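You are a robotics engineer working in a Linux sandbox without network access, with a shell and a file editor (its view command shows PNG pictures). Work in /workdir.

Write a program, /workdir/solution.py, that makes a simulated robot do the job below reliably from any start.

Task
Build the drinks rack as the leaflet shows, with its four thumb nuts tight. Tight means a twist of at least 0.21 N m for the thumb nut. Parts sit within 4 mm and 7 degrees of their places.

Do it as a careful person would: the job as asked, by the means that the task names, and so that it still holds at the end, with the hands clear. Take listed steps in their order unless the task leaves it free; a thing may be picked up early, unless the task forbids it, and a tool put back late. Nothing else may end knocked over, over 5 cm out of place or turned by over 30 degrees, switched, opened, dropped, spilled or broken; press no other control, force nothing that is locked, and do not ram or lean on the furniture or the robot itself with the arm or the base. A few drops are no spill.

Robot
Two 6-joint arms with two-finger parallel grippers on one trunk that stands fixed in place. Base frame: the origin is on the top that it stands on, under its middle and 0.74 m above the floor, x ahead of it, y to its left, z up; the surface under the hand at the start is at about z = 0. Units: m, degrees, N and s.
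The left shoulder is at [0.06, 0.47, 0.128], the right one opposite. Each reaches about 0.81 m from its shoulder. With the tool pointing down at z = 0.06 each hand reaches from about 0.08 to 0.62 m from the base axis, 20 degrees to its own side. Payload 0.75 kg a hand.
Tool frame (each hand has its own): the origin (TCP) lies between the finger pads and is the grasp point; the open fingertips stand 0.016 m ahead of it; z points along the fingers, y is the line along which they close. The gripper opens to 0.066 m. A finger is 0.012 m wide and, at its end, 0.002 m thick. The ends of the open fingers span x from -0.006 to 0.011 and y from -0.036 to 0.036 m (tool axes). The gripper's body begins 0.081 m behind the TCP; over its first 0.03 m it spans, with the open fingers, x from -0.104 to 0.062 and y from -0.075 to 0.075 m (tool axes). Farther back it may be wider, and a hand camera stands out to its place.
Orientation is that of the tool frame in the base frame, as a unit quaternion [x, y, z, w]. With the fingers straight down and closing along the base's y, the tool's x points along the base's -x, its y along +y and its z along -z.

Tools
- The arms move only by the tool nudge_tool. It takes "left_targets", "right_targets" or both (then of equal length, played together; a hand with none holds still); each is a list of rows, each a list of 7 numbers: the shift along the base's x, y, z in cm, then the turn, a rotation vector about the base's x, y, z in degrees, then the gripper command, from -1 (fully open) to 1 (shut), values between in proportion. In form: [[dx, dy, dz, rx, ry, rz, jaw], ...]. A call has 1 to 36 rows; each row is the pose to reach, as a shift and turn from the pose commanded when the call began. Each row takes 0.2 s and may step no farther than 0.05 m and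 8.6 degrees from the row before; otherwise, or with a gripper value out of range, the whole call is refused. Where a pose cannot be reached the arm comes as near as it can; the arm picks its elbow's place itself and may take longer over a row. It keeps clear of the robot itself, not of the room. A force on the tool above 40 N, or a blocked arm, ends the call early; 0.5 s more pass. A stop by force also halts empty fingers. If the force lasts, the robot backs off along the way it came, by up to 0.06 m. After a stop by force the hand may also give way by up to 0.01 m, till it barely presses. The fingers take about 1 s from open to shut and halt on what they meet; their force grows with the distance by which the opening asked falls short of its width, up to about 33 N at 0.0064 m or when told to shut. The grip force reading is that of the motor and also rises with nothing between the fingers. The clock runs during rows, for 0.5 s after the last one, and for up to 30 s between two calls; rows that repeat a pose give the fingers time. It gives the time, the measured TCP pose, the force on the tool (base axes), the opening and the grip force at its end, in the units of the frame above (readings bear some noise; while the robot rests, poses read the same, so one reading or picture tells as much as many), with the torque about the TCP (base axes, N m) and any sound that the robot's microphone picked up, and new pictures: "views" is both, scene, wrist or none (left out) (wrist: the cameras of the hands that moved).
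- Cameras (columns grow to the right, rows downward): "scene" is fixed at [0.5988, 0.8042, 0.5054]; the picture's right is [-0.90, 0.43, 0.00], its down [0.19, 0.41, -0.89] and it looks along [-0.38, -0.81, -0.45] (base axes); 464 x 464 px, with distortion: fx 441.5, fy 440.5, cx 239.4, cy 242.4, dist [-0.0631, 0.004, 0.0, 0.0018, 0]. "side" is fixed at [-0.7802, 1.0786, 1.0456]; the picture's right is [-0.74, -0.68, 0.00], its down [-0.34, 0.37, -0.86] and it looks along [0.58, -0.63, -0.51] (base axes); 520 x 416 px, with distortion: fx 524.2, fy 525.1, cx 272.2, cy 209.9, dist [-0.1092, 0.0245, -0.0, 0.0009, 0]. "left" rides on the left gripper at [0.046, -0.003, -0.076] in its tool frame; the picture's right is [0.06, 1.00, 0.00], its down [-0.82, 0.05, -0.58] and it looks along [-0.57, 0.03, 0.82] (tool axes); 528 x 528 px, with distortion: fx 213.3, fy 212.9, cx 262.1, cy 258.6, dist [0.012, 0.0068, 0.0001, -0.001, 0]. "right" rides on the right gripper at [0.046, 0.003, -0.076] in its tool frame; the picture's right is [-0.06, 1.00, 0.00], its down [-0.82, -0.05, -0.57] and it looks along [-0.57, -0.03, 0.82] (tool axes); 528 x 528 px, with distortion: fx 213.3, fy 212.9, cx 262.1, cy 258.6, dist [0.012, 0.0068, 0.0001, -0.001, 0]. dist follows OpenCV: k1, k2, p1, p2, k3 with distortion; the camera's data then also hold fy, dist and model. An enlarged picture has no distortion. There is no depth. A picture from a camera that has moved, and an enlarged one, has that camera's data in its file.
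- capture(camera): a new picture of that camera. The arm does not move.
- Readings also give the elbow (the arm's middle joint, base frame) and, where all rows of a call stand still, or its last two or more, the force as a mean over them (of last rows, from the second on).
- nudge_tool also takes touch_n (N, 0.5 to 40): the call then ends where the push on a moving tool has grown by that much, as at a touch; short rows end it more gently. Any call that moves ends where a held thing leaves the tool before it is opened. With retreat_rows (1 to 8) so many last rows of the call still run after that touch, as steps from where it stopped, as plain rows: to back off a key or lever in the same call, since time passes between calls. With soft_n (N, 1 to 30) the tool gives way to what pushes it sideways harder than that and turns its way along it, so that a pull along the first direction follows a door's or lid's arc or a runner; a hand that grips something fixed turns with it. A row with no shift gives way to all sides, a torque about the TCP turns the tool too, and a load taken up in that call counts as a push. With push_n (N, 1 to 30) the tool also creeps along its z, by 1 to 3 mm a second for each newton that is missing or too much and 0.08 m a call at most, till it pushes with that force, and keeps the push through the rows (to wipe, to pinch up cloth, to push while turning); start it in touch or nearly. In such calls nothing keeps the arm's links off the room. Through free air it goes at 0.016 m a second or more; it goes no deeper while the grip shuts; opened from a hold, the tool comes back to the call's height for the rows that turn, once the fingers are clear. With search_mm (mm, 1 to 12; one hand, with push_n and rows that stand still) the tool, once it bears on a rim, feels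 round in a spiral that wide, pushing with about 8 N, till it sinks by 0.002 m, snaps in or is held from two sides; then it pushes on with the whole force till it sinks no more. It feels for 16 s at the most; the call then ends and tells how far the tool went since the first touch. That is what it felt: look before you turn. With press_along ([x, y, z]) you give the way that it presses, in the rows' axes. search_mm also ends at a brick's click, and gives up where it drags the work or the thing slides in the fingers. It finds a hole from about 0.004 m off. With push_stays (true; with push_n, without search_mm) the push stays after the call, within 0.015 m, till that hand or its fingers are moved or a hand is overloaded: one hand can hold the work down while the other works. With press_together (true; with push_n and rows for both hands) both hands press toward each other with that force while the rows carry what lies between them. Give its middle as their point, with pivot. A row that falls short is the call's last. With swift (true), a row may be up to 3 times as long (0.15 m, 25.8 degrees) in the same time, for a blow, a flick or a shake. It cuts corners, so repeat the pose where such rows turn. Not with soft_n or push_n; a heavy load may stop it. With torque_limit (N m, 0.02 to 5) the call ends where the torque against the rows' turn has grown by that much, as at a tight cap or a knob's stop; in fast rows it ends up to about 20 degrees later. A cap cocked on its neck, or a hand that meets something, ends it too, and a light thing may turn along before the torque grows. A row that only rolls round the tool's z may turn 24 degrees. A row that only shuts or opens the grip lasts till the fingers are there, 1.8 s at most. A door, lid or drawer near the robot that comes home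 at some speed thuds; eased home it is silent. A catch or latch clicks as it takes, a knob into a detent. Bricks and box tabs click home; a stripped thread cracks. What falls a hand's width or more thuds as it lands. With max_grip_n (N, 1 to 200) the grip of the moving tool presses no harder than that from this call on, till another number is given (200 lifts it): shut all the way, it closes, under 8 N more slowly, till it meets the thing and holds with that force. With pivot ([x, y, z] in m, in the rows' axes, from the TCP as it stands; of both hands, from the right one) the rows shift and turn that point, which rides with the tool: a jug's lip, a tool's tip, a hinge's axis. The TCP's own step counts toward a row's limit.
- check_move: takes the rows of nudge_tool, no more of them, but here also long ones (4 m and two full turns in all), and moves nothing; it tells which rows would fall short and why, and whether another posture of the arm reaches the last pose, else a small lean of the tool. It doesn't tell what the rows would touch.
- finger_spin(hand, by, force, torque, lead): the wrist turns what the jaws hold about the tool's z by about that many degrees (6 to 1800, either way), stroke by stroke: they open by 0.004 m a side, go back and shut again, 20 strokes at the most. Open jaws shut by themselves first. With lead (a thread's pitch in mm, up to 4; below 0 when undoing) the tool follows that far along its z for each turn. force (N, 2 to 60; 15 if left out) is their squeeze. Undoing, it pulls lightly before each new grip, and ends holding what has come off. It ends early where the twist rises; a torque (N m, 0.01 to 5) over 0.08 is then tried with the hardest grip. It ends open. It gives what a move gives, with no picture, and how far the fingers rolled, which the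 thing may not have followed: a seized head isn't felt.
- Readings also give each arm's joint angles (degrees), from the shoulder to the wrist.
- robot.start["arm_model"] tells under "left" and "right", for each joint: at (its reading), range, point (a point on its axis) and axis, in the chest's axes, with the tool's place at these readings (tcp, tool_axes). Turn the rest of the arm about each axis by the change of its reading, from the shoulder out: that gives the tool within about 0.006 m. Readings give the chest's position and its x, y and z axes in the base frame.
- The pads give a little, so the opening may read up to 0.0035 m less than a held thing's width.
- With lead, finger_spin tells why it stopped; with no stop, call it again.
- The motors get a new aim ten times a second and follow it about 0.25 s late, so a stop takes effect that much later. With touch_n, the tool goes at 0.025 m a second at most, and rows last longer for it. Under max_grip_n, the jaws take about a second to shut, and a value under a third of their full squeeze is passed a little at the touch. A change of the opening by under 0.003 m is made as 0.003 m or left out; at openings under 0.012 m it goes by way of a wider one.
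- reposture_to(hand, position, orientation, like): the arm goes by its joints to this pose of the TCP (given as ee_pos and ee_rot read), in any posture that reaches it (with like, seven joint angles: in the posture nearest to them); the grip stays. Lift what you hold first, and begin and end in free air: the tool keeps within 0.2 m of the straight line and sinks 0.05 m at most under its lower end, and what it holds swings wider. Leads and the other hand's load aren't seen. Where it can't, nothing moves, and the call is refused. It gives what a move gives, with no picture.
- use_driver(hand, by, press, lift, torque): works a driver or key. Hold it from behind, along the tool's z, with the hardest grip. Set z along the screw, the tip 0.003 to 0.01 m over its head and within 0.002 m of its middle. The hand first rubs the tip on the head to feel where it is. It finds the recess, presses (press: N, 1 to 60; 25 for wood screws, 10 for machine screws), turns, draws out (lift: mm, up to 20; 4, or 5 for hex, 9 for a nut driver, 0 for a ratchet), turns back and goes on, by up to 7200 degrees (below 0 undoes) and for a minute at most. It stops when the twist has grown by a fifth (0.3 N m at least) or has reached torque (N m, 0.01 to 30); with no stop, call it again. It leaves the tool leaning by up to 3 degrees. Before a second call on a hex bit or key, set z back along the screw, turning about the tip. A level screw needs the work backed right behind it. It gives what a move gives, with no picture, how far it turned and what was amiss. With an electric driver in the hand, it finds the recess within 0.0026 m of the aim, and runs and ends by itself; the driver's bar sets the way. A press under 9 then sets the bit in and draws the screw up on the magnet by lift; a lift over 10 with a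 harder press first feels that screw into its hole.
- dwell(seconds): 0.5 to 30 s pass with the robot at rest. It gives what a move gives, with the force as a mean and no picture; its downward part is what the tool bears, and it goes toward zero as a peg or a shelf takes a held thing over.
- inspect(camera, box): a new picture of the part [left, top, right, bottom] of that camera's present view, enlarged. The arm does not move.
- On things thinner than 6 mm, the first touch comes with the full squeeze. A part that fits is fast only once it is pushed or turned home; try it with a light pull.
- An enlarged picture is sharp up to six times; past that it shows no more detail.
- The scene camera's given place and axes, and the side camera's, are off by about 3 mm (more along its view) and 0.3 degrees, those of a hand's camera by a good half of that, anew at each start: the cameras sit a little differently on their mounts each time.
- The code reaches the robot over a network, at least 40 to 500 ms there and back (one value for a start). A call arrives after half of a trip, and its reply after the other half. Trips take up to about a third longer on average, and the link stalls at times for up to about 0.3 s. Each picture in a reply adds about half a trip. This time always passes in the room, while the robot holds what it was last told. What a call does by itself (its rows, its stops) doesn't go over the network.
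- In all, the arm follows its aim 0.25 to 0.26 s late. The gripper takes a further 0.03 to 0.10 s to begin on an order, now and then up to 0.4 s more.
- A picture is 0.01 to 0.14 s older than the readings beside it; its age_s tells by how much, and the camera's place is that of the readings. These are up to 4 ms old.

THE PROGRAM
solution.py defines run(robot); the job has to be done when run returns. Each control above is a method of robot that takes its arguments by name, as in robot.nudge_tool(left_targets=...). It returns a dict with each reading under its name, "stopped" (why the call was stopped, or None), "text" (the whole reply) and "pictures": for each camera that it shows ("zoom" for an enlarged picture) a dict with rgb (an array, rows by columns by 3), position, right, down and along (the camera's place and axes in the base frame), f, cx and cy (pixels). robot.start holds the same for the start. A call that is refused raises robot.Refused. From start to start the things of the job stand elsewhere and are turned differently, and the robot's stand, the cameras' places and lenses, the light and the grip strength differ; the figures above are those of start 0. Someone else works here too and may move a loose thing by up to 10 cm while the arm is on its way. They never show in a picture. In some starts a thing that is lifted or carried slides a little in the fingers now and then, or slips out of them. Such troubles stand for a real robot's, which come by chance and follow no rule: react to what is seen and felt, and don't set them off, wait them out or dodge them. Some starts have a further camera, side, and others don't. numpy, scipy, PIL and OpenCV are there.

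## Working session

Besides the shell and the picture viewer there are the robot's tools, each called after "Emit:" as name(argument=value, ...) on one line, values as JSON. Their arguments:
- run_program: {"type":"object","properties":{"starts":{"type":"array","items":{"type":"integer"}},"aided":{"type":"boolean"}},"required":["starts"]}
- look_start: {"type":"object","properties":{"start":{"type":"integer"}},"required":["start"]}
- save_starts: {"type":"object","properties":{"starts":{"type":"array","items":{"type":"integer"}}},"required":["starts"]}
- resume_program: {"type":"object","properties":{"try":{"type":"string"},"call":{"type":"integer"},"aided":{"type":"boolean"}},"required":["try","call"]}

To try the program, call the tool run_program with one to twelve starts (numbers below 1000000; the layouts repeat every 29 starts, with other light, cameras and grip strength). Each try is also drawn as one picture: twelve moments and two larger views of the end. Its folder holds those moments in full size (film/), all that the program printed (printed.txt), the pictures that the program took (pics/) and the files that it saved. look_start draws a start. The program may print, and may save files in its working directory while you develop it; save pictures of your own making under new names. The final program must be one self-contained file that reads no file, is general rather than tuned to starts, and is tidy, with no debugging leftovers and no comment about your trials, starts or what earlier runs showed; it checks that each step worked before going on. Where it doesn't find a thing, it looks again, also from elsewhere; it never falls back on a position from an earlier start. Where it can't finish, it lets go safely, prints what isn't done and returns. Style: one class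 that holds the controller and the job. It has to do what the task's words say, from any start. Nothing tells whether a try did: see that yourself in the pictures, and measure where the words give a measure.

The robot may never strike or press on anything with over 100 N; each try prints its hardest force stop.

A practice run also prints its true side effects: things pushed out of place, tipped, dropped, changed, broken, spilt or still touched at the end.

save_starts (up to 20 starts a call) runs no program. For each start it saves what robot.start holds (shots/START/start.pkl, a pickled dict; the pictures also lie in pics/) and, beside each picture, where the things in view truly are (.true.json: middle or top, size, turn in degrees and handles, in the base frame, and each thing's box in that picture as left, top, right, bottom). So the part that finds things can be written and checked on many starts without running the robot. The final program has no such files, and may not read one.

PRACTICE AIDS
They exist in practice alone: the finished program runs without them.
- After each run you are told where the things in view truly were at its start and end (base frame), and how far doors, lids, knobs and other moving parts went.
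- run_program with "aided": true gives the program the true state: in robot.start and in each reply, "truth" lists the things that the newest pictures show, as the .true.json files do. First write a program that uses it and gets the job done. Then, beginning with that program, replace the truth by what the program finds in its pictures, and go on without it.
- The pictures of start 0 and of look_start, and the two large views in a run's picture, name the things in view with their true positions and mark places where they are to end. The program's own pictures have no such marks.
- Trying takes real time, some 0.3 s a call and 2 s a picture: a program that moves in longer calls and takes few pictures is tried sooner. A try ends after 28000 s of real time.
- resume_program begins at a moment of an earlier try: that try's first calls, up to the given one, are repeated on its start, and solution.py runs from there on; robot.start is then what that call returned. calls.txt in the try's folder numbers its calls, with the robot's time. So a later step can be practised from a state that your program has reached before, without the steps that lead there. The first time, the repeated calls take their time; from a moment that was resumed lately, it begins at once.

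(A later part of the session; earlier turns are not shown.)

```bash
cd /workdir; ls; ls dev; wc -l dev/*.py; cat dev/build.py; cat dev/devlog.py; cat dev/sim.py
```

```text
dev
pics
runs
shots
solution.py
start0
tmp
Pdeck.pkl
__pycache__
arm.py
brief.sh
build.py
cal1.py
cal2.py
cal3.py
cal4.py
cal5.py
cm.py
core.py
devlog.py
ed.py
explib.py
eyes.py
fake.py
fr.py
geo.py
geo2.py
geo3.py
geom.py
head.txt
job.py
kin.py
models.py
montage.py
nuts.py
ov.py
plan.py
reach.py
rs.py
rs2.py
search.py
shapes.py
sight.py
sim.py
skills.py
slides.py
t1.py
tab.py
tile.py
tp.py
vis.py
    21 dev/arm.py
    26 dev/build.py
    19 dev/cal1.py
    14 dev/cal2.py
    19 dev/cal3.py
    45 dev/cal4.py
     9 dev/cal5.py
    37 dev/cm.py
   341 dev/core.py
    75 dev/devlog.py
     4 dev/ed.py
    28 dev/explib.py
    18 dev/eyes.py
    22 dev/fake.py
    17 dev/fr.py
    43 dev/geo.py
     7 dev/geo2.py
     7 dev/geo3.py
   122 dev/geom.py
   150 dev/job.py
    18 dev/kin.py
    33 dev/models.py
    15 dev/montage.py
    18 dev/nuts.py
    19 dev/ov.py
   375 dev/plan.py
    39 dev/reach.py
    32 dev/rs.py
    25 dev/rs2.py
   254 dev/search.py
   106 dev/shapes.py
   182 dev/sight.py
    72 dev/sim.py
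   444 dev/skills.py
    15 dev/slides.py
    18 dev/t1.py
    13 dev/tab.py
    15 dev/tile.py
    26 dev/tp.py
   148 dev/vis.py
  2891 total
"""build.py final|debug [tail-file] : joins the modules into /workdir/solution.py"""
import sys,re,os
D='/workdir/dev/'; mode=sys.argv[1]; out=os.environ.get('OUT','/workdir/solution.py')
tops,bodies=[],[]
for m in 'geom shapes sight core plan search skills job'.split():
    s=open(D+m+'.py').read(); s=re.sub(r'^from (geom|shapes|sight|core|plan|search|skills) import \*\n','',s,flags=re.M)
    s=re.sub(r'^U = .*\n','',s,flags=re.M)
    k=re.search(r'^class \w+(\(\w+\))?:\n',s,flags=re.M)
    tops.append((s[:k.start()] if k else s).strip('\n'))
    if k: bodies.append(s[k.end():].strip('\n'))
init=re.match(r'(.*?)\n\n(?=    # ---)',bodies[-1],flags=re.S); bodies[-1]=bodies[-1][init.end():]; bodies.insert(0,init.group(1))
head=open(D+'head.txt').read()
text=head+'\n\n\n'.join(t for t in tops if t)+'\n\n\nclass RackBuilder:\n    """Keeps a picture of the table and of its own errors, and builds the rack step by step."""\n\n'+'\n\n'.join(bodies)+'\n'
if mode=='final':
    text=text.replace("    def log(self, *a):\n        pass\n\n","")
    text=re.sub(r'^ *self\.log\(.*\n','',text,flags=re.M)
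    text=re.sub(r'^.*# LOG\n','',text,flags=re.M)
    text+='\n\ndef run(robot):\n    RackBuilder(robot).build()\n'
else:
    text="import os; os.environ['OMP_NUM_THREADS']=os.environ['OPENBLAS_NUM_THREADS']='1'\n"+text+open(D+'devlog.py').read().replace('from job import *','import traceback')+'\nclass X(Log,RackBuilder): pass\ncv2.setNumThreads(1)\n'
    text+=open(sys.argv[2]).read() if len(sys.argv)>2 else '''def run(robot):
    s=X(Spy(robot))
    try: s.build()
    except Exception: s.say(traceback.format_exc()); s.save()
'''
open(out,'w').write(text)
"""Development logging mix-in."""
from job import *
import pickle,time,os
from PIL import Image
np.set_printoptions(precision=2,suppress=True,linewidth=200)
U=np.array([1000]*3+[1/DEG]*3)
def draw(view,*edges):
    im=(255*(view.rgb/255.)**.7).astype(np.uint8).copy()
    for e in edges:
        for k,u in enumerate(getattr(e,'at',e.pixels)):
            ok=hasattr(e,'found') and e.found[k]
            cv2.circle(im,tuple(np.round(u*16).astype(int).tolist()),14,(0,255,0) if ok else (255,0,0),-1,cv2.LINE_AA,4)
    return im
class Log:
    out=None; npic=0; save_fits=True
    def say(s,*a):
        if s.out is None: s.out=open('out.txt','w',buffering=1)
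        print(f"{s.reply['time_s']:6.1f} #{getattr(s.robot,'calls',0)}",*a,file=s.out)
    def log(s,what,*a):
        if what=='picture': a[0].rgb=a[1]['rgb']
        elif what=='measure':
            view,thing,fit=a
            if not hasattr(view,'n'): s.npic+=1; view.n=s.npic; view.edges=[]
            view.edges.append(fit.edge)
            if fit.count>=12:
                s.say(f'  pic{view.n}',view.arm.name,thing.kind,f'score {fit.score:.2f} n {fit.count} surprise {fit.surprise:.1f}',fit.step*U,'' if fit.good else 'REJECT')
            if s.save_fits: Image.fromarray(draw(view,*view.edges)).save(f'fit{view.n:03d}.jpg',quality=88)
        elif what=='reply':
            arm,r=a
            extra=[l for l in r['text'].split('\n') if l and not l.startswith(('time_s','left_','right_','chest','left joints','right joints','stopped in','head pan')) and 'joints allow' not in l]
            if r['stopped'] or extra: s.say('  REPLY',arm.name,r['stopped'],extra)
            th=s.held(arm) if hasattr(s,'held') else None
            if th is not None and getattr(s,'spying',0):
                tr=[t for t in s.robot.r.inspect(camera=arm.name,box=[100,20,428,348]).get('truth',[]) if th.kind in t['name']]; s.robot.calls+=1
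                T=s.where(arm); c=apply(s.where(th),(th.shape.low+th.shape.high)/2)
                if tr:
                    t=min(tr,key=lambda t:np.linalg.norm(np.array(t['centre'])-c)); s.say('     true in hand',apply(inverse(T),t['centre'])*1000,'tilt',t['tilt'],'w',arm.width,'z',round(t['centre'][2]*1000))
        elif what=='check':
            th=a[0]; T=s.where(th); c=apply(T,(th.shape.low+th.shape.high)/2)
            tr=[t for t in getattr(s.robot,'truth',[]) if th.kind in t['name']]
            if tr:
                t=min(tr,key=lambda t:np.linalg.norm(np.array(t['centre'])-c))
                s.say('  TRUTH',th.kind,'est-true',(c-t['centre'])*1000,'yaw',round((np.degrees(np.arctan2(T[1,0],T[0,0]))-t['yaw']+45)%90-45,1),'tilt',round(np.degrees(np.arccos(min(1,T[2,2]))),1),t.get('tilt'))
        elif what=='step': s.save()
        elif what=='trail':
            arm,q,d=a
            if getattr(s,'verbose',0): s.say('  trail',arm.name,untwist(links(arm.q)[6]@inverse(links(q)[6]),links(q)[6][:3,3])*U,d,arm.trail[:,1]/DEG)
        else: s.say(what,*a)

class Spy:
    """Passes calls on to the robot and keeps the newest truth."""
    def __init__(s,robot): s.r=robot; s.start=robot.start; s.Refused=robot.Refused; s.truth=robot.start.get('truth',[]); s.calls=0
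    def __getattr__(s,name):
        f=getattr(s.r,name)
        def call(**k):
            r=f(**k); s.calls+=1
            if name=='inspect' and 'truth' in r: s.truth=r['truth']
            return r
        return call
def _save(s):
    n=s.robot.calls+getattr(s,'offset',0); s.say('SAVED',n)
    pickle.dump({k:v for k,v in vars(s).items() if k not in('robot','out','grips','troubles')}|{'reply':{k:v for k,v in s.reply.items() if k!='pictures'}},open(f'state{n}.pkl','wb'))
def _load(s,path):
    vars(s).update(pickle.load(open(path,'rb'))); s.offset=int(path.split('state')[-1][:-4])
    for t in s.everything: t.shape=SHAPES[t.kind]
Log.save=_save; Log.restore=_load
def resumed(cls,robot,path):
    s=cls.__new__(cls); s.robot=Spy(robot); s.restore(path); s.troubles=(RuntimeError,robot.Refused); s.grips={k:grips_for(k) for k in DEPTH}
    return s
def _peek(s,point,name,half=22):
    p=s.robot.start['pictures'].get('scene') or s.robot.capture(camera='scene')['pictures']['scene']
    u=apply(inverse(s.camera_pose(p)),point); u=u[:2]/u[2]; u=u*(1-.063*(u@u))*p['f']+[p['cx'],p['cy']]
    x,y=np.clip(u,half,463-half).astype(int).tolist()
    Image.fromarray(s.robot.inspect(camera='scene',box=[x-half,y-half,x+half,y+half])['pictures']['zoom']['rgb']).save(name+'.png')
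Log.peek=_peek
"""Ideal kinematic stand-in, for smoke tests."""
import os; os.environ['OMP_NUM_THREADS']='1'
import sys,pickle,traceback
from devlog import *
import fake, job
from job import *
class Sim:
    class Refused(Exception): pass
    def __init__(s,k,nuts=((.23,.39),(.34,.42),(.15,.15),(.61,.23))):
        s.start=pickle.load(open(f'/workdir/shots/{k}/start.pkl','rb')); s.w=w=Planner(); w.wake_up(s); w.furnish()
        fake.populate(w,[t for t in fake.truth(k) if 'nut' not in t['name']])
        for p in nuts: w.new_thing('nut',pose((*p,0)))
        s.cmd={a.name:w.where(a) for a in w.arms}; s.t=0; s.hook=None
    def reply(s,stopped=None,text=''):
        r=dict(time_s=s.t,stopped=stopped,text=text)
        for a in s.w.arms:
            T=s.w.where(a); n=a.name
            r|={n+'_ee_pos':T[:3,3].tolist(),n+'_ee_rot':Rotation.from_matrix(T[:3,:3]).as_quat().tolist(),n+'_gripper_width':a.width,n+'_finger_force':0.,n+'_ft_force':[0,0,0],n+'_ft_torque':[0,0,0]}
        return r
    def goto(s,a,T):
        q=joints_for(pose(-a.shoulder)@T); s.cmd[a.name]=T
        if q is None: return False
        a.q=q; return True
    def jaw(s,a,width):
        w=s.w; th=w.held(a); T=w.where(a)
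        if th is not None and width>a.width+.001:
            P=w.where(th); th.parent=None
            if P[2,2]>.98:
                z=min((0,.008,.018,.153,.171,.177),key=lambda z:abs(z-P[2,3])); P=pose((P[0,3],P[1,3],z),spin(2,np.arctan2(P[1,0],P[0,0])))
            th.T=P; th=None
        if th is None:
            if width<a.width:
                for t in w.things[::-1]:
                    if t.kind in DEPTH:
                        R=inverse(w.where(t))@T; p=apply(R,PAD)
                        for lo,hi in t.shape.boxes:
                            e=abs(R[:3,1])@(hi-lo) if t.kind!='nut' else .0283
                            if (p>lo-.003).all() and (p<hi+.003).all() and width<e<a.width+.002 and abs(R[:3,1]).max()>(.95 if t.kind!='nut' else 0):
                                t.T=inverse(T)@w.where(t); t.parent=a; a.width=e-.0011; return
            a.width=width
    def nudge_tool(s,views,left_targets=None,right_targets=None,**k):
        a=s.w.left if left_targets else s.w.right; rows=left_targets or right_targets; T0=s.cmd[a.name]; ok=True
        assert len(rows)<=36
        if 'torque_limit' in k:
            s.n=getattr(s,'n',0)+1
            if s.n%4==3 or k['torque_limit']>.2: s.cmd[a.name]=s.w.where(a); return s.reply('torque')
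        for r in rows:
            ok&=s.goto(a,pose(T0[:3,3]+np.array(r[:3])/100,turn(np.array(r[3:6])*DEG)@T0[:3,:3])); s.jaw(a,.033*(1-r[6])); s.t+=.2
            if s.hook and s.hook(a): return s.reply('left the tool')
        return s.reply(text='' if ok else 'out of reach')
    def reposture_to(s,hand,position,orientation,like):
        s.goto(getattr(s.w,hand),pose(position,Rotation.from_quat(orientation).as_matrix())); return s.reply()
    def dwell(s,seconds): return s.reply()
    def finger_spin(s,hand,**k):
        a=getattr(s.w,hand); th=s.w.held(a)
        if th is not None: s.goto(a,raised(s.w.where(a),.171-s.w.where(th)[2,3]))
        s.jaw(a,.037); return s.reply(text='the twist rose to 0.30 N m')
    def inspect(s,camera,box):
        w=s.w; a=getattr(w,camera); k=528/(box[2]-box[0]); f=a.lens.f*k; c=(a.lens.centre+.5-box[:2])*k-.5; C=w.camera(a)
        n=352; u=(np.dstack(np.meshgrid(np.arange(n),np.arange(n))).reshape(-1,2)+.5)*528/n-.5
        d,col,who=cast(w.scene(a),rays(Record(f=f,centre=c),u),C[2,:3]); col[np.isnan(col[:,0])]=40; col[who<0]=140
        return dict(pictures=dict(zoom=dict(rgb=cv2.resize(col.reshape(n,n,3).astype(np.uint8),(528,528)),position=C[:3,3],right=C[:3,0],down=C[:3,1],along=C[:3,2],f=f,cx=c[0],cy=c[1])))
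class X(Log,Job):
    save_fits=False
def make(k,**kw):
    os.makedirs(f'/workdir/tmp/sim{k}',exist_ok=True); os.chdir(f'/workdir/tmp/sim{k}'); r=Sim(k,**kw); s=X(Spy(r))
    for a in s.arms: a.trail*=0
    return r,s
if __name__=='__main__':
    r,s=make(int(sys.argv[1])); t0=time.time()
    s.build()
    print(time.time()-t0)
```

```bash
cd /workdir/dev; cat geom.py shapes.py core.py
```

```text
from contextlib import suppress
from functools import cache
from heapq import heappop, heappush
from itertools import islice, product, takewhile, zip_longest
from types import SimpleNamespace as Record

import cv2
import numpy as np
from scipy.spatial import ConvexHull
from scipy.spatial.distance import cdist
from scipy.spatial.transform import Rotation

MM, DEG = 1e-3, np.pi / 180
UP = np.array([0., 0., 1.])


# ---------------------------------------------------------------- poses

def unit(vectors):
    return vectors / (np.linalg.norm(vectors, axis=-1, keepdims=True) + 1e-12)


def turn(vector):
    return cv2.Rodrigues(np.asarray(vector, float))[0]


def turn_of(matrix):
    return Rotation.from_matrix(matrix[:3, :3]).as_rotvec()


def pose(place=(0, 0, 0), axes=None):
    T = np.eye(4)
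    T[:3, 3] = place
    if axes is not None:
        T[:3, :3] = axes
    return T


def spin(axis, angle):
    """Rotation matrix about the x, y or z axis (0, 1, 2)."""
    R, i, j = np.eye(3), (axis + 1) % 3, (axis + 2) % 3
    R[i, i] = R[j, j] = np.cos(angle)
    R[j, i] = np.sin(angle)
    R[i, j] = -R[j, i]
    return R


def inverse(T):
    return pose(-T[:3, :3].T @ T[:3, 3], T[:3, :3].T)


def apply(T, points):
    return np.asarray(points) @ T[:3, :3].T + T[:3, 3]


def twist(step, centre=np.zeros(3)):
    """The motion that turns by step[3:] about centre and shifts by step[:3]."""
    R = turn(step[3:])
    return pose(centre - R @ centre + step[:3], R)


def untwist(T, centre=np.zeros(3)):
    return np.r_[apply(T, centre) - centre, turn_of(T)]


def raised(T, height):
    return pose(height * UP) @ T


def pointing(yaw, tilt):
    """Tool axes with the fingers down, then leaned forward by tilt and turned by yaw."""
    return spin(2, yaw) @ spin(1, np.pi - tilt)


# ---------------------------------------------------------------- arm

UPPER_ARM, FOREARM, HAND = np.array([.0596, 0, .3]), .3, .1998
TOOL_AXES = spin(1, np.pi / 2)
JOINT_AXES = (2, 1, 1, 0, 1, 0)


def links(q):
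    """Frames of the six links and of the tool, from the shoulder."""
    frames, T = [], np.eye(4)
    for offset, axis, angle in zip((0, 0, UPPER_ARM, (FOREARM, 0, 0), 0, 0), JOINT_AXES, q):
        T = T @ pose(offset, spin(axis, angle))
        frames.append(T)
    return frames + [T @ pose((HAND, 0, 0), TOOL_AXES)]


def joints_for(T):
    """Joint angles (elbow up) for a tool pose given from the shoulder, or None."""
    wrist, upper = T[:3, 3] - HAND * T[:3, 2], np.hypot(UPPER_ARM[0], UPPER_ARM[2])
    span = np.sqrt(wrist @ wrist)
    if not .1 < span < upper + FOREARM - 1e-4:
        return None
    waist, rise = np.arctan2(wrist[1], wrist[0]), np.arcsin(wrist[2] / span)
    shoulder = (np.arcsin((upper ** 2 + span ** 2 - FOREARM ** 2) / (2 * upper * span))
                - rise - np.arctan2(UPPER_ARM[0], UPPER_ARM[2]))
    slope = np.arccos((FOREARM ** 2 + span ** 2 - upper ** 2) / (2 * FOREARM * span)) - rise
    M = (spin(2, waist) @ spin(1, slope)).T @ T[:3, :3] @ TOOL_AXES.T
    return np.array([waist, shoulder, slope - shoulder, np.arctan2(M[1, 0], -M[2, 0]),
                     np.arccos(np.clip(M[0, 0], -1, 1)), np.arctan2(M[0, 1], M[0, 2])])


def jacobian(q):
    frames = links(q)
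    axes = np.array([T[:3, axis] for T, axis in zip(frames, JOINT_AXES)])
    levers = frames[6][:3, 3] - np.array([T[:3, 3] for T in frames[:6]])
    return np.c_[np.cross(axes, levers), axes].T


def gravity(q):
    """Rough torque of the arm's own weight on each joint."""
    frames = links(q)
    torque = np.zeros(6)
    for link, mass, centre in ((1, .8, (.02, 0, .226)), (2, .74, (.19, 0, 0)), (5, .8, (.09, 0, .015))):
        at = apply(frames[link], centre)
        for j in range(link + 1):
            lever, axis = at - frames[j][:3, 3], frames[j][:3, JOINT_AXES[j]]
            torque[j] += 9.81 * mass * (lever[0] * axis[1] - lever[1] * axis[0])
    return torque
from geom import *

# ---------------------------------------------------------------- shapes (lengths in mm)

COLOURS = dict(table=(97, 115, 102), plate=(160, 161, 173), card=(163, 159, 155), wood=(145, 126, 100),
               nut=(50, 50, 50), divider=(170, 117, 124), red=(160, 72, 62), orange=(165, 110, 52),
               yellow=(178, 158, 57), green=(69, 130, 76), blue=(57, 92, 142), purple=(108, 82, 138),
               post=(150, 150, 163), sign=(175, 168, 162), wall=(88, 88, 95), stud=(120, 118, 118),
               hole=(18, 18, 18), finger=(45, 45, 45), unknown=(np.nan,) * 3)


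def solid(corners, colour, rounding=0.):
    """A convex solid: its face planes, and its edges with the two faces that meet in each."""
    corners = np.asarray(corners, float) * MM
    hull = ConvexHull(corners)
    _, first, face = np.unique(np.round(hull.equations, 6) + 0., axis=0, return_index=True, return_inverse=True)
    face = face.ravel()
    edges = np.array([(*np.delete(triangle, k), face[i], face[j]) for i, triangle in enumerate(hull.simplices)
                      for k, j in enumerate(hull.neighbors[i]) if face[i] < face[j]])
    return Record(planes=hull.equations[first] * [1, 1, 1, -1], edges=corners[edges[:, :2]], faces=edges[:, 2:],
                  colours=np.tile(COLOURS[colour], (len(first), 1)), corners=corners,
                  rounding=np.full(len(edges), rounding * MM))


def block(x, y, size_x, size_y, foot, top, colour, rounding=0.):
    return [solid([(x + a * size_x / 2, y + b * size_y / 2, z) for a in (-1, 1) for b in (-1, 1)
                   for z in (foot, top)], colour, rounding)]


def disc(x, y, width, foot, top, colour, sides=12):
    radius = width / (1 + np.cos(np.pi / sides))
    return [solid([(x + radius * np.cos(a), y + radius * np.sin(a), z)
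                   for a in np.arange(sides) * 2 * np.pi / sides for z in (foot, top)], colour)]


def spokes(*drums):
    """Bars that, set down four times at 45 degrees, fill eight-sided drums (width, foot, top)."""
    return [block(0, 0, width, .42 * width, foot, top, 'unknown') for width, foot, top in drums]


def socket(x, y, size_x, size_y, foot, height, rim=1.5, chamfer=2.):
    """Four walls, 3 mm thick, with a chamfered mouth."""
    top = foot + height
    cut = ((0, foot), (0, top), (rim, top), (3, top - chamfer), (3, foot))
    return [solid([(x + a * (size_x / 2 - inset), y + b * (size_y / 2 - inset), z) for a, b in ends
                   for inset, z in cut], 'wall')
            for ends in (((-1, -1), (-1, 1)), ((1, -1), (1, 1)), ((-1, -1), (1, -1)), ((-1, 1), (1, 1)))]


def shape(*pieces):
    """Joins pieces (lists of solids) into one shape; each piece also gives one box to keep clear of."""
    solids = [s for piece in pieces for s in piece]
    counts = [len(s.planes) for s in solids]
    first = np.cumsum([0] + counts[:-1])
    bounds = np.array([(c.min(0), c.max(0)) for c in (np.concatenate([s.corners for s in p]) for p in pieces)])
    joined = {key: np.concatenate([vars(s)[key] for s in solids])
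              for key in ('planes', 'edges', 'colours', 'corners', 'rounding')}
    return Record(**joined, faces=np.concatenate([s.faces + k for s, k in zip(solids, first)]), first=first,
                  owner=np.repeat(np.arange(len(solids)), counts), boxes=bounds,
                  low=bounds[:, 0].min(0), high=bounds[:, 1].max(0))


FLOOR = 18
TAG_SLOTS = [(-63, y) for y in (86, 0, -86)]
DIVIDER_SLOTS = [(2, y) for y in (43, -43)]
CORNERS = [(56, 145), (-56, 145), (56, -145), (-56, -145)]
SIGN_SLOT = (64, 0)
TRAY_DIVIDERS = [(-110, y) for y in (78, 26, -26, -78)]
TRAY_POSTS = [(90, y) for y in (87, 29, -29, -87)]
BAYS = ([socket(*at, 19, 43, FLOOR, 8) for at in TAG_SLOTS] + [socket(*at, 87, 12, FLOOR, 12) for at in DIVIDER_SLOTS])
POST_MARKS = [block(0, 0, *size, z, z + 10, 'nut')[0] for z in range(25, 126, 20) for size in ((20.2, 6), (6, 20.2))]
SHAPES = dict(
    clutter=shape(block(400, 0, 500, 1100, 0, 190, 'unknown')),
    table=shape(block(300, 0, 900, 1400, -20, 0, 'table')),
    room=shape(block(300, -680, 1600, 100, 0, 900, 'unknown'), block(750, 0, 100, 1600, 0, 900, 'unknown'),
               block(400, 900, 700, 560, 0, 150, 'unknown')),
    base=shape(block(0, 0, 150, 324, 4, FLOOR, 'plate'), *BAYS,
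               *[socket(*at, 26.8, 26.8, FLOOR, 28, 1, 3) for at in CORNERS]),
    deck=shape(block(0, 0, 150, 324, FLOOR - 3, FLOOR, 'plate'), *BAYS, socket(*SIGN_SLOT, 12, 157, FLOOR, 12),
               *[block(x, 0, 3, 324, 0, FLOOR - 3, 'plate') for x in (-73.5, 73.5)],
               *[disc(*at, 7.6, FLOOR - 3.05, FLOOR + .05, 'hole') for at in CORNERS]),
    tray=shape(block(-25, 0, 290, 230, 0, 8, 'wood'), socket(0, 0, 13, 159, 8, 10),
               *[socket(*at, 89, 13, 8, 10) for at in TRAY_DIVIDERS],
               *[socket(*at, 28.8, 28.8, 8, 22, 1, 3) for at in TRAY_POSTS]),
    leaflet=shape(block(2, 0, 4, 428, 0, 306, 'card')),
    pedestal=shape(*spokes((200, 0, 9), (132, 9, 78), (108, 78, 165))),
    housing=shape(block(-135, 0, 140, 130, 0, 58, 'unknown')),
    foot=shape(*spokes((104, 0, 46), (84, 46, 62), (66, 62, 100))),
    mast=shape(disc(0, 0, 40, 0, 800, 'unknown', 8)),
    hand=shape(block(0, 0, 56, 152, -114, -80, 'unknown'), block(-65, 0, 100, 56, -140, -88, 'unknown'),
               block(46, 0, 40, 48, -108, -66, 'unknown'), disc(0, 0, 84, -245, -114, 'unknown', 8)),
    grasp=shape(block(3, 0, 18, 76, 0, 16, 'unknown')),
    divider=shape(block(0, 0, 80, 5, 0, 50, 'divider', 1)),
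    post=shape(block(0, 0, 20, 20, 0, 150, 'post', 1) + POST_MARKS, disc(0, 0, 5.8, 150, 166, 'stud', 8)),
    sign=shape(block(0, 0, 5, 150, 0, 60, 'sign', .5)),
    nut=shape(disc(0, 0, 28.3, 4, 16, 'nut', 20) + disc(0, 0, 14, 0, 4, 'nut') + disc(0, 0, 6.7, -.05, 16.05, 'hole')),
    **{colour: shape(block(0, 0, 11.6, 35.6, 0, 30, colour, 1))
       for colour in ('red', 'orange', 'yellow', 'green', 'blue', 'purple')})
KNUCKLE = [(x, y, 1) for x in (11.6, -5.8) for y in (1.3, 8.1)]
FINGER = [(KNUCKLE + [(x, y, z) for x, z in ((9, 16), (-2, 15.5)) for y in (0, 2.3)], 'finger'),
          (KNUCKLE + [(21, 5, -40), (21.5, 24, -42), (-21, 6.5, -61), (-21, 28, -61), (22, 5, -61), (22, 28, -61)],
           'unknown'),
          ([(x, y, z) for x, z in ((20, -42), (25, -44), (28, -50), (28, -60), (18, -82), (-22, -82), (-21, -61))
            for y in (4.5, 29)], 'unknown')]
FINGERS = {side: shape(*[[solid(np.array(corners) * [1, side, 1], colour)] for corners, colour in FINGER])
           for side in (-1, 1)}
from sight import *

# ---------------------------------------------------------------- the arms' figures

JOINT_LOW = np.array([-150, -60, -69, -140, 14, -168]) * DEG
JOINT_HIGH = np.array([150, 66, 80, 140, 122, 168]) * DEG
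STIFFNESS = np.array([43, 265, 227, 10.4, 37, 10.4])
FULL_OPEN = .066
# What is estimated for each arm: joint offsets, the stand's place, the camera's mount, and
# joint offsets that hold only near the present posture.
OFFSET, STAND, MOUNT, LOCAL = slice(0, 6), slice(6, 12), slice(12, 18), slice(18, 24)
ARM_DOUBT = np.r_[np.array([1, 1, 1, 2.5, 2.5, 2.5]) * DEG, [5 * MM, 4 * MM, 2 * MM], [.35 * DEG] * 3,
                  [2 * MM] * 3, [.2 * DEG] * 3, np.array([.04, .04, .05, .12, .12, .12]) * DEG]
# A joint trails its command by: bias + direction * (friction + rubbing * |torque|) + give * torque.
TRAIL = np.array([[0, .26, 0, 0], [0, .15, .08, 0], [0, .35, 0, 0], [0, .13, 0, 0], [0, .1, 0, 0], [0, .28, 0, 0]]) * DEG
TRAIL_DOUBT = np.array([[.1, .1, 0, 0], [.6, .12, .03, .15], [.5, .1, 0, .1], [.3, .06, 0, 1], [.3, .06, 0, .6],
                        [.1, .1, 0, 0]]) * DEG


def doubts(across, height, tilt, yaw):
    """Standard deviations of a pose, given in mm and degrees."""
    return np.array([across * MM, across * MM, height * MM, tilt * DEG, tilt * DEG, yaw * DEG])


def carry_over(T, centre):
    """Turns a small twist in the frame T into a twist about centre in the outer frame."""
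    R, A = T[:3, :3], np.zeros((6, 6))
    A[:3, :3] = A[3:, 3:] = R
    A[:3, 3:] = np.cross(R.T, centre - T[:3, 3]).T
    return A


class Core:
    def wake_up(self, robot):
        self.robot = robot
        self.everything = []
        self.doubt = np.zeros((0, 0))
        self.left, self.right = self.arms = [self.new_arm(name) for name in ('left', 'right')]
        self.take_readings(robot.start)
        for arm in self.arms:
            picture = robot.start['pictures'][arm.name]
            arm.mount = inverse(pose(arm.shoulder) @ links(arm.q)[6]) @ self.camera_pose(picture)
            arm.lens = Record(f=picture['f'], centre=np.array([picture['cx'], picture['cy']]),
                              size=len(picture['rgb']))
            arm.seen_at = arm.q

    def log(self, *a):
        pass

    # ------------------------------------------------------------ what is believed

    def new_states(self, deviations):
        start = len(self.doubt)
        self.doubt = np.pad(self.doubt, (0, len(deviations)))
        self.doubt[start:, start:] = np.diag(deviations ** 2)
        return np.arange(start, len(self.doubt))

    def new_arm(self, name):
        start = self.robot.start
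        shoulder = np.add(start['chest position'], start['arm_model'][name]['point'][1])
        return Record(name=name, kind='arm', shoulder=shoulder, shape=SHAPES['grasp'], T=None, aim=None, rest=None, lost=True,
                      errors=np.zeros(len(ARM_DOUBT)), states=self.new_states(ARM_DOUBT), opening=FULL_OPEN,
                      fingers_seen=False, light=0., idle=[.07], trail=TRAIL.copy(),
                      trail_doubt=np.array([np.diag(row ** 2) for row in TRAIL_DOUBT]))

    def new_thing(self, kind, T=None, deviations=np.zeros(6), parent=None):
        thing = Record(kind=kind, shape=SHAPES[kind], states=self.new_states(np.zeros(6)), parent=None, T=None,
                       last=None, errand=None, fallen=False)
        self.everything.append(thing)
        if T is not None:
            self.believe(thing, T, deviations, parent)
        return thing

    @property
    def things(self):
        """The things whose place is known."""
        return [thing for thing in self.everything if self.known(thing)]

    def known(self, thing):
        return thing is None or thing.kind == 'arm' or thing.T is not None and self.known(thing.parent)

    def believe(self, thing, T, deviations, parent=None, frame=None):
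        """Sets a thing at T in its parent, forgetting what was known of its pose."""
        thing.T, thing.parent = T, parent
        self.doubt[thing.states] = self.doubt[:, thing.states] = 0
        self.loosen(thing, deviations, frame)

    def loosen(self, thing, deviations, frame=None):
        """Adds to the doubt on a thing's pose; the deviations hold in frame (the parent's axes at the thing)."""
        A = carry_over(inverse(thing.T) @ (pose(thing.T[:3, 3]) if frame is None else frame), np.zeros(3))
        self.doubt[np.ix_(thing.states, thing.states)] += A * deviations ** 2 @ A.T

    def lose(self, thing, fallen=False):
        thing.last, thing.T, thing.parent = self.where(thing)[:3, 3], None, None
        thing.fallen |= fallen

    def held(self, arm):
        return next((thing for thing in self.things if thing.parent is arm), None)

    @staticmethod
    def holds(arm):
        return max(arm.grip.width - 4.5 * MM, MM) < arm.width < arm.grip.width + 3 * MM

    def where(self, thing):
        if thing is None:
            return np.eye(4)
        return self.frames(thing, thing.q)[6] if thing.kind == 'arm' else self.where(thing.parent) @ thing.T

    def family(self, thing):
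        """The thing with all that stands on it, or an arm with what it holds."""
        return [thing] + [t for child in self.things if child.parent is thing for t in self.family(child)]

    def stand(self, arm):
        return pose(arm.shoulder) @ twist(arm.errors[STAND])

    def frames(self, arm, q):
        """Where the links and the tool truly are when the joints read q."""
        return self.stand(arm) @ np.array(links(q + arm.errors[OFFSET] + arm.errors[LOCAL]))

    def posture(self, arm, T, margin=0.):
        """The joint readings that truly bring the tool to T, or None if it is out of reach."""
        q = joints_for(inverse(self.stand(arm)) @ T)
        if q is not None:
            q = q - arm.errors[OFFSET] - arm.errors[LOCAL]
            if (q > JOINT_LOW + margin).all() and (q < JOINT_HIGH - margin).all():
                return q
        return None

    def sensitivity(self, thing, centre):
        """How a thing or a tool moves (a twist about centre) with each of the estimated figures."""
        J = np.zeros((6, len(self.doubt)))
        while thing is not None and thing.kind != 'arm':
            J[:, thing.states] = carry_over(self.where(thing), centre)
            thing = thing.parent
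        if thing is not None:
            joints = np.array([carry_over(T, centre)[:, 3 + axis]
                               for T, axis in zip(self.frames(thing, thing.q), JOINT_AXES)]).T
            J[:, thing.states[OFFSET]] = J[:, thing.states[LOCAL]] = joints
            J[:, thing.states[STAND]] = carry_over(self.stand(thing), centre)
        return J

    # ------------------------------------------------------------ seeing

    @staticmethod
    def camera_pose(picture):
        U, _, V = np.linalg.svd(np.c_[picture['right'], picture['down'], picture['along']])
        return pose(picture['position'], U @ V)

    def camera(self, arm, tool=None):
        return (self.where(arm) if tool is None else tool) @ arm.mount @ twist(arm.errors[MOUNT])

    def photograph(self, arm, points=None, border=.012):
        """A picture of the hand's camera, enlarged to show the given points."""
        size = arm.lens.size
        box = [0, 0, size, size]
        if points is not None:
            points = apply(inverse(self.camera(arm)), points)
            points[:, 2] = np.maximum(points[:, 2], .02)
            pixels, extra = project(arm.lens, points), arm.lens.f * border / points[:, 2:]
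            low, high = np.clip((pixels - extra).min(0), 0, size), np.clip((pixels + extra).max(0), 0, size)
            side = int(np.clip((high - low).max(), size / 4, size))
            corner = np.clip((low + high - side) / 2, 0, size - side).astype(int)
            box = [*corner.tolist(), *(corner + side).tolist()]
        picture = self.robot.inspect(camera=arm.name, box=box)['pictures']['zoom']
        q = joints_for(pose(-arm.shoulder) @ self.camera_pose(picture) @ inverse(arm.mount))
        arm.q = arm.q if q is None else q
        for each in self.arms:
            self.fade(each)
        view = Record(arm=arm, f=picture['f'], centre=np.array([picture['cx'], picture['cy']]),
                      size=np.array(picture['rgb'].shape[1::-1]), up=self.camera(arm)[2, :3],
                      image=cv2.GaussianBlur(picture['rgb'].astype(np.float32), (0, 0), .6) + 8)
        self.log('picture', view, picture)
        return view

    def fade(self, arm):
        """Forgets the local joint offsets as far as the arm has moved since the last picture."""
        keep, local = np.exp(-np.abs(arm.q - arm.seen_at).sum() / .5), arm.states[LOCAL]
        arm.seen_at = arm.q
        arm.errors[LOCAL] *= keep
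        self.doubt[local] *= keep
        self.doubt[:, local] *= keep
        self.doubt[local, local] += (1 - keep ** 2) * ARM_DOUBT[LOCAL] ** 2

    def other(self, arm):
        return self.right if arm is self.left else self.left

    def scene(self, arm, tool=None):
        """All known shapes in the frame of this hand's camera: the things first, then its own fingers."""
        other, tool = self.other(arm), self.where(arm) if tool is None else tool
        shapes = [(thing.shape, self.where(thing)) for thing in self.things]
        shapes += [(FINGERS[side], T @ pose((0, side * hand.width / 2, 0)))
                   for hand, T in ((arm, tool), (other, self.where(other))) for side in (-1, 1)]
        shapes += [(SHAPES['table'], np.eye(4)), (SHAPES['hand'], self.where(other))]
        to_camera = inverse(self.camera(arm, tool))
        return [(form, to_camera @ T) for form, T in shapes]

    def compare(self, view, thing):
        """Matches a thing with what stands on it, or the hand's own fingertips, to the picture."""
        arm, camera = view.arm, self.camera(view.arm)
        centre = apply(self.where(thing), (thing.shape.low + thing.shape.high) / 2)
        J = self.sensitivity(thing, centre) - self.sensitivity(arm, centre)
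        J[:, arm.states[MOUNT]] -= carry_over(camera, centre)
        J = carry_over(pose(axes=camera[:3, :3].T), np.zeros(3)) @ J
        doubt = J @ self.doubt @ J.T + np.diag(doubts(.15, .25, .08, .08) ** 2)
        group = self.family(thing)
        which = [k for k, t in enumerate(self.things + [arm, arm]) if any(t is member for member in group)]
        fit = match(view, self.scene(arm), which, apply(inverse(camera), centre), doubt)
        fit.J, fit.doubt, fit.T = J, doubt, thing.T
        fit.surprise = np.sqrt(fit.step @ np.linalg.solve(doubt, fit.step))
        return fit

    def accept(self, fit):
        """Corrects all beliefs by a match."""
        prior = np.linalg.inv(fit.doubt)
        gain = self.doubt @ fit.J.T @ prior
        self.doubt -= gain @ (fit.doubt - np.linalg.inv(fit.information + prior)) @ gain.T
        self.doubt = (self.doubt + self.doubt.T) / 2
        change = gain @ fit.step
        for arm in self.arms:
            arm.errors += change[arm.states]
        for thing in self.things:
            thing.T = thing.T @ twist(change[thing.states])

    def measure(self, view, thing, guesses=(), least=.6, count=12, enough=1.):
        """Looks for a thing where it is believed to be, and at the guesses. True if the picture shows it."""
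        believed, best, thing.astray = thing.T, None, True
        for thing.T in (believed, *guesses):
            fit = self.compare(view, thing)
            fit.good = fit.score > least and fit.count >= count and fit.surprise < 6
            thing.astray &= fit.score < .35 and fit.count >= count
            self.log('measure', view, thing, fit)
            if fit.good and (best is None or fit.score > best.score + .02):
                best = fit
                if fit.score > enough:
                    break
        thing.T = believed if best is None else best.T
        if best is not None:
            self.accept(best)
        return best is not None

    # ------------------------------------------------------------ moving

    def take_readings(self, reply):
        for arm in self.arms:
            axes = Rotation.from_quat(reply[arm.name + '_ee_rot']).as_matrix()
            q = joints_for(pose(np.array(reply[arm.name + '_ee_pos']) - arm.shoulder, axes))
            arm.q = arm.q if q is None else q
            arm.width = reply[arm.name + '_gripper_width']
            arm.squeeze = reply[arm.name + '_finger_force']
        self.reply = reply

    def reposture(self, arm, q):
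        """Goes to q by an absolute command, after which the commanded pose is known again."""
        T = pose(arm.shoulder) @ links(q)[6]
        mirror = -1 if arm is self.left else 1
        like = np.array([mirror * q[0], q[1], 0, q[2] + np.pi / 2, mirror * q[3], q[4], mirror * q[5]]) / DEG
        self.take_readings(self.robot.reposture_to(
            hand=arm.name, position=T[:3, 3].tolist(), orientation=Rotation.from_matrix(T[:3, :3]).as_quat().tolist(),
            like=like.tolist()))
        arm.aim, arm.rest, arm.lost = q, q, False

    @staticmethod
    def trail_terms(q, direction):
        torque = gravity(q)
        return np.c_[np.ones(6), direction, direction * np.abs(torque), torque - [0, 3, 3.8, 0, 0, 0]]

    def resting_aim(self, arm, q=None):
        """The command that holds the arm at q, or where it is, with no joint straining against its friction."""
        q = arm.q if q is None else q
        return q + (arm.trail * self.trail_terms(q, np.zeros(6))).sum(1)

    @staticmethod
    def targets(origin, postures, opening):
        """Rows for the robot's tools: the shifts and turns from the posture origin to the postures."""
        origin = links(origin)[6]
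        return [[*(100 * (T - origin)[:3, 3]).tolist(), *(turn_of(T @ inverse(origin)) / DEG).tolist(),
                 1 - 2 * opening / FULL_OPEN] for T in (links(q)[6] for q in postures)]

    def play(self, arm, aims, **options):
        """Sends the commanded postures as rows. False if the arm was stopped on its way."""
        if arm.aim is None:
            arm.aim, arm.lost = self.resting_aim(arm), True
        rows, last = [], arm.aim
        for aim in aims:
            count, widest = 1, 8 * DEG if (aim - last)[:5].any() else 22 * DEG
            while True:
                poses = [links(last + (aim - last) * k / count)[6] for k in range(count + 1)]
                steps = np.array([np.r_[(b - a)[:3, 3], turn_of(b @ inverse(a))] for a, b in zip(poses, poses[1:])])
                size = max(np.linalg.norm(steps[:, :3], axis=1).max() / .045,
                           np.linalg.norm(steps[:, 3:], axis=1).max() / widest)
                if size < 1:
                    break
                count = int(count * size) + 1
            rows += [last + (aim - last) * (k + 1) / count for k in range(count)]
            last = aim
        while rows:
            targets = list(takewhile(lambda row: np.linalg.norm(row[3:6]) < 160,
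                                     self.targets(arm.aim, rows[:36], arm.opening)))
            reply = self.robot.nudge_tool(**{arm.name + '_targets': targets}, views='none', **options)
            self.take_readings(reply)
            arm.aim, rows = rows[len(targets) - 1], rows[len(targets):]
            self.log('reply', arm, reply)
            arm.stop = reply['stopped'] or ('out of reach' if 'out of reach' in reply['text'] else '')
            if arm.stop:
                arm.aim = None
                self.take_readings(self.robot.dwell(seconds=1))
                arm.rest = self.resting_aim(arm)
            thing = self.held(arm)
            if thing is not None and not self.holds(arm):
                self.lose(thing, fallen=True)
                raise RuntimeError(f'the {thing.kind} slipped out of the fingers')
            if arm.stop:
                return False
        return True

    def follow(self, arm, path, push=None, free=True):
        """Moves through the postures of path, leading each joint by what it is expected to trail.

        With push, the tool presses with that force at the end."""
        start, last, aims, direction = arm.q, arm.q, [], np.zeros(6)
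        for q in path:
            direction = np.clip(direction + (q - last) / (.04 * DEG), -1, 1)
            terms, last = self.trail_terms(q, direction), q
            aims.append(q + (arm.trail * terms).sum(1))
        if push is not None:
            lead = jacobian(last)[:3].T @ push / STIFFNESS
            aims += [aims[-1] + lead * share for share in (.5, 1, 1)]
        arm.rest = self.resting_aim(arm, last)
        if not self.play(arm, aims):
            return False
        if push is not None:
            arm.rest = self.resting_aim(arm)
        elif free:
            self.log('trail', arm, last, direction)
            for j in np.flatnonzero(np.abs(direction) == 1):
                doubt = arm.trail_doubt[j]
                doubt[0, 0] += (.04 * DEG) ** 2 + (.25 * DEG) ** 2 * min(np.abs(last - start).sum(), 1)
                gain = doubt @ terms[j] / (terms[j] @ doubt @ terms[j] + (.1 * DEG) ** 2)
                arm.trail[j] += gain * np.clip(last[j] - arm.q[j], -3 * DEG, 3 * DEG)
                doubt -= np.outer(gain, terms[j] @ doubt)
        return True
```

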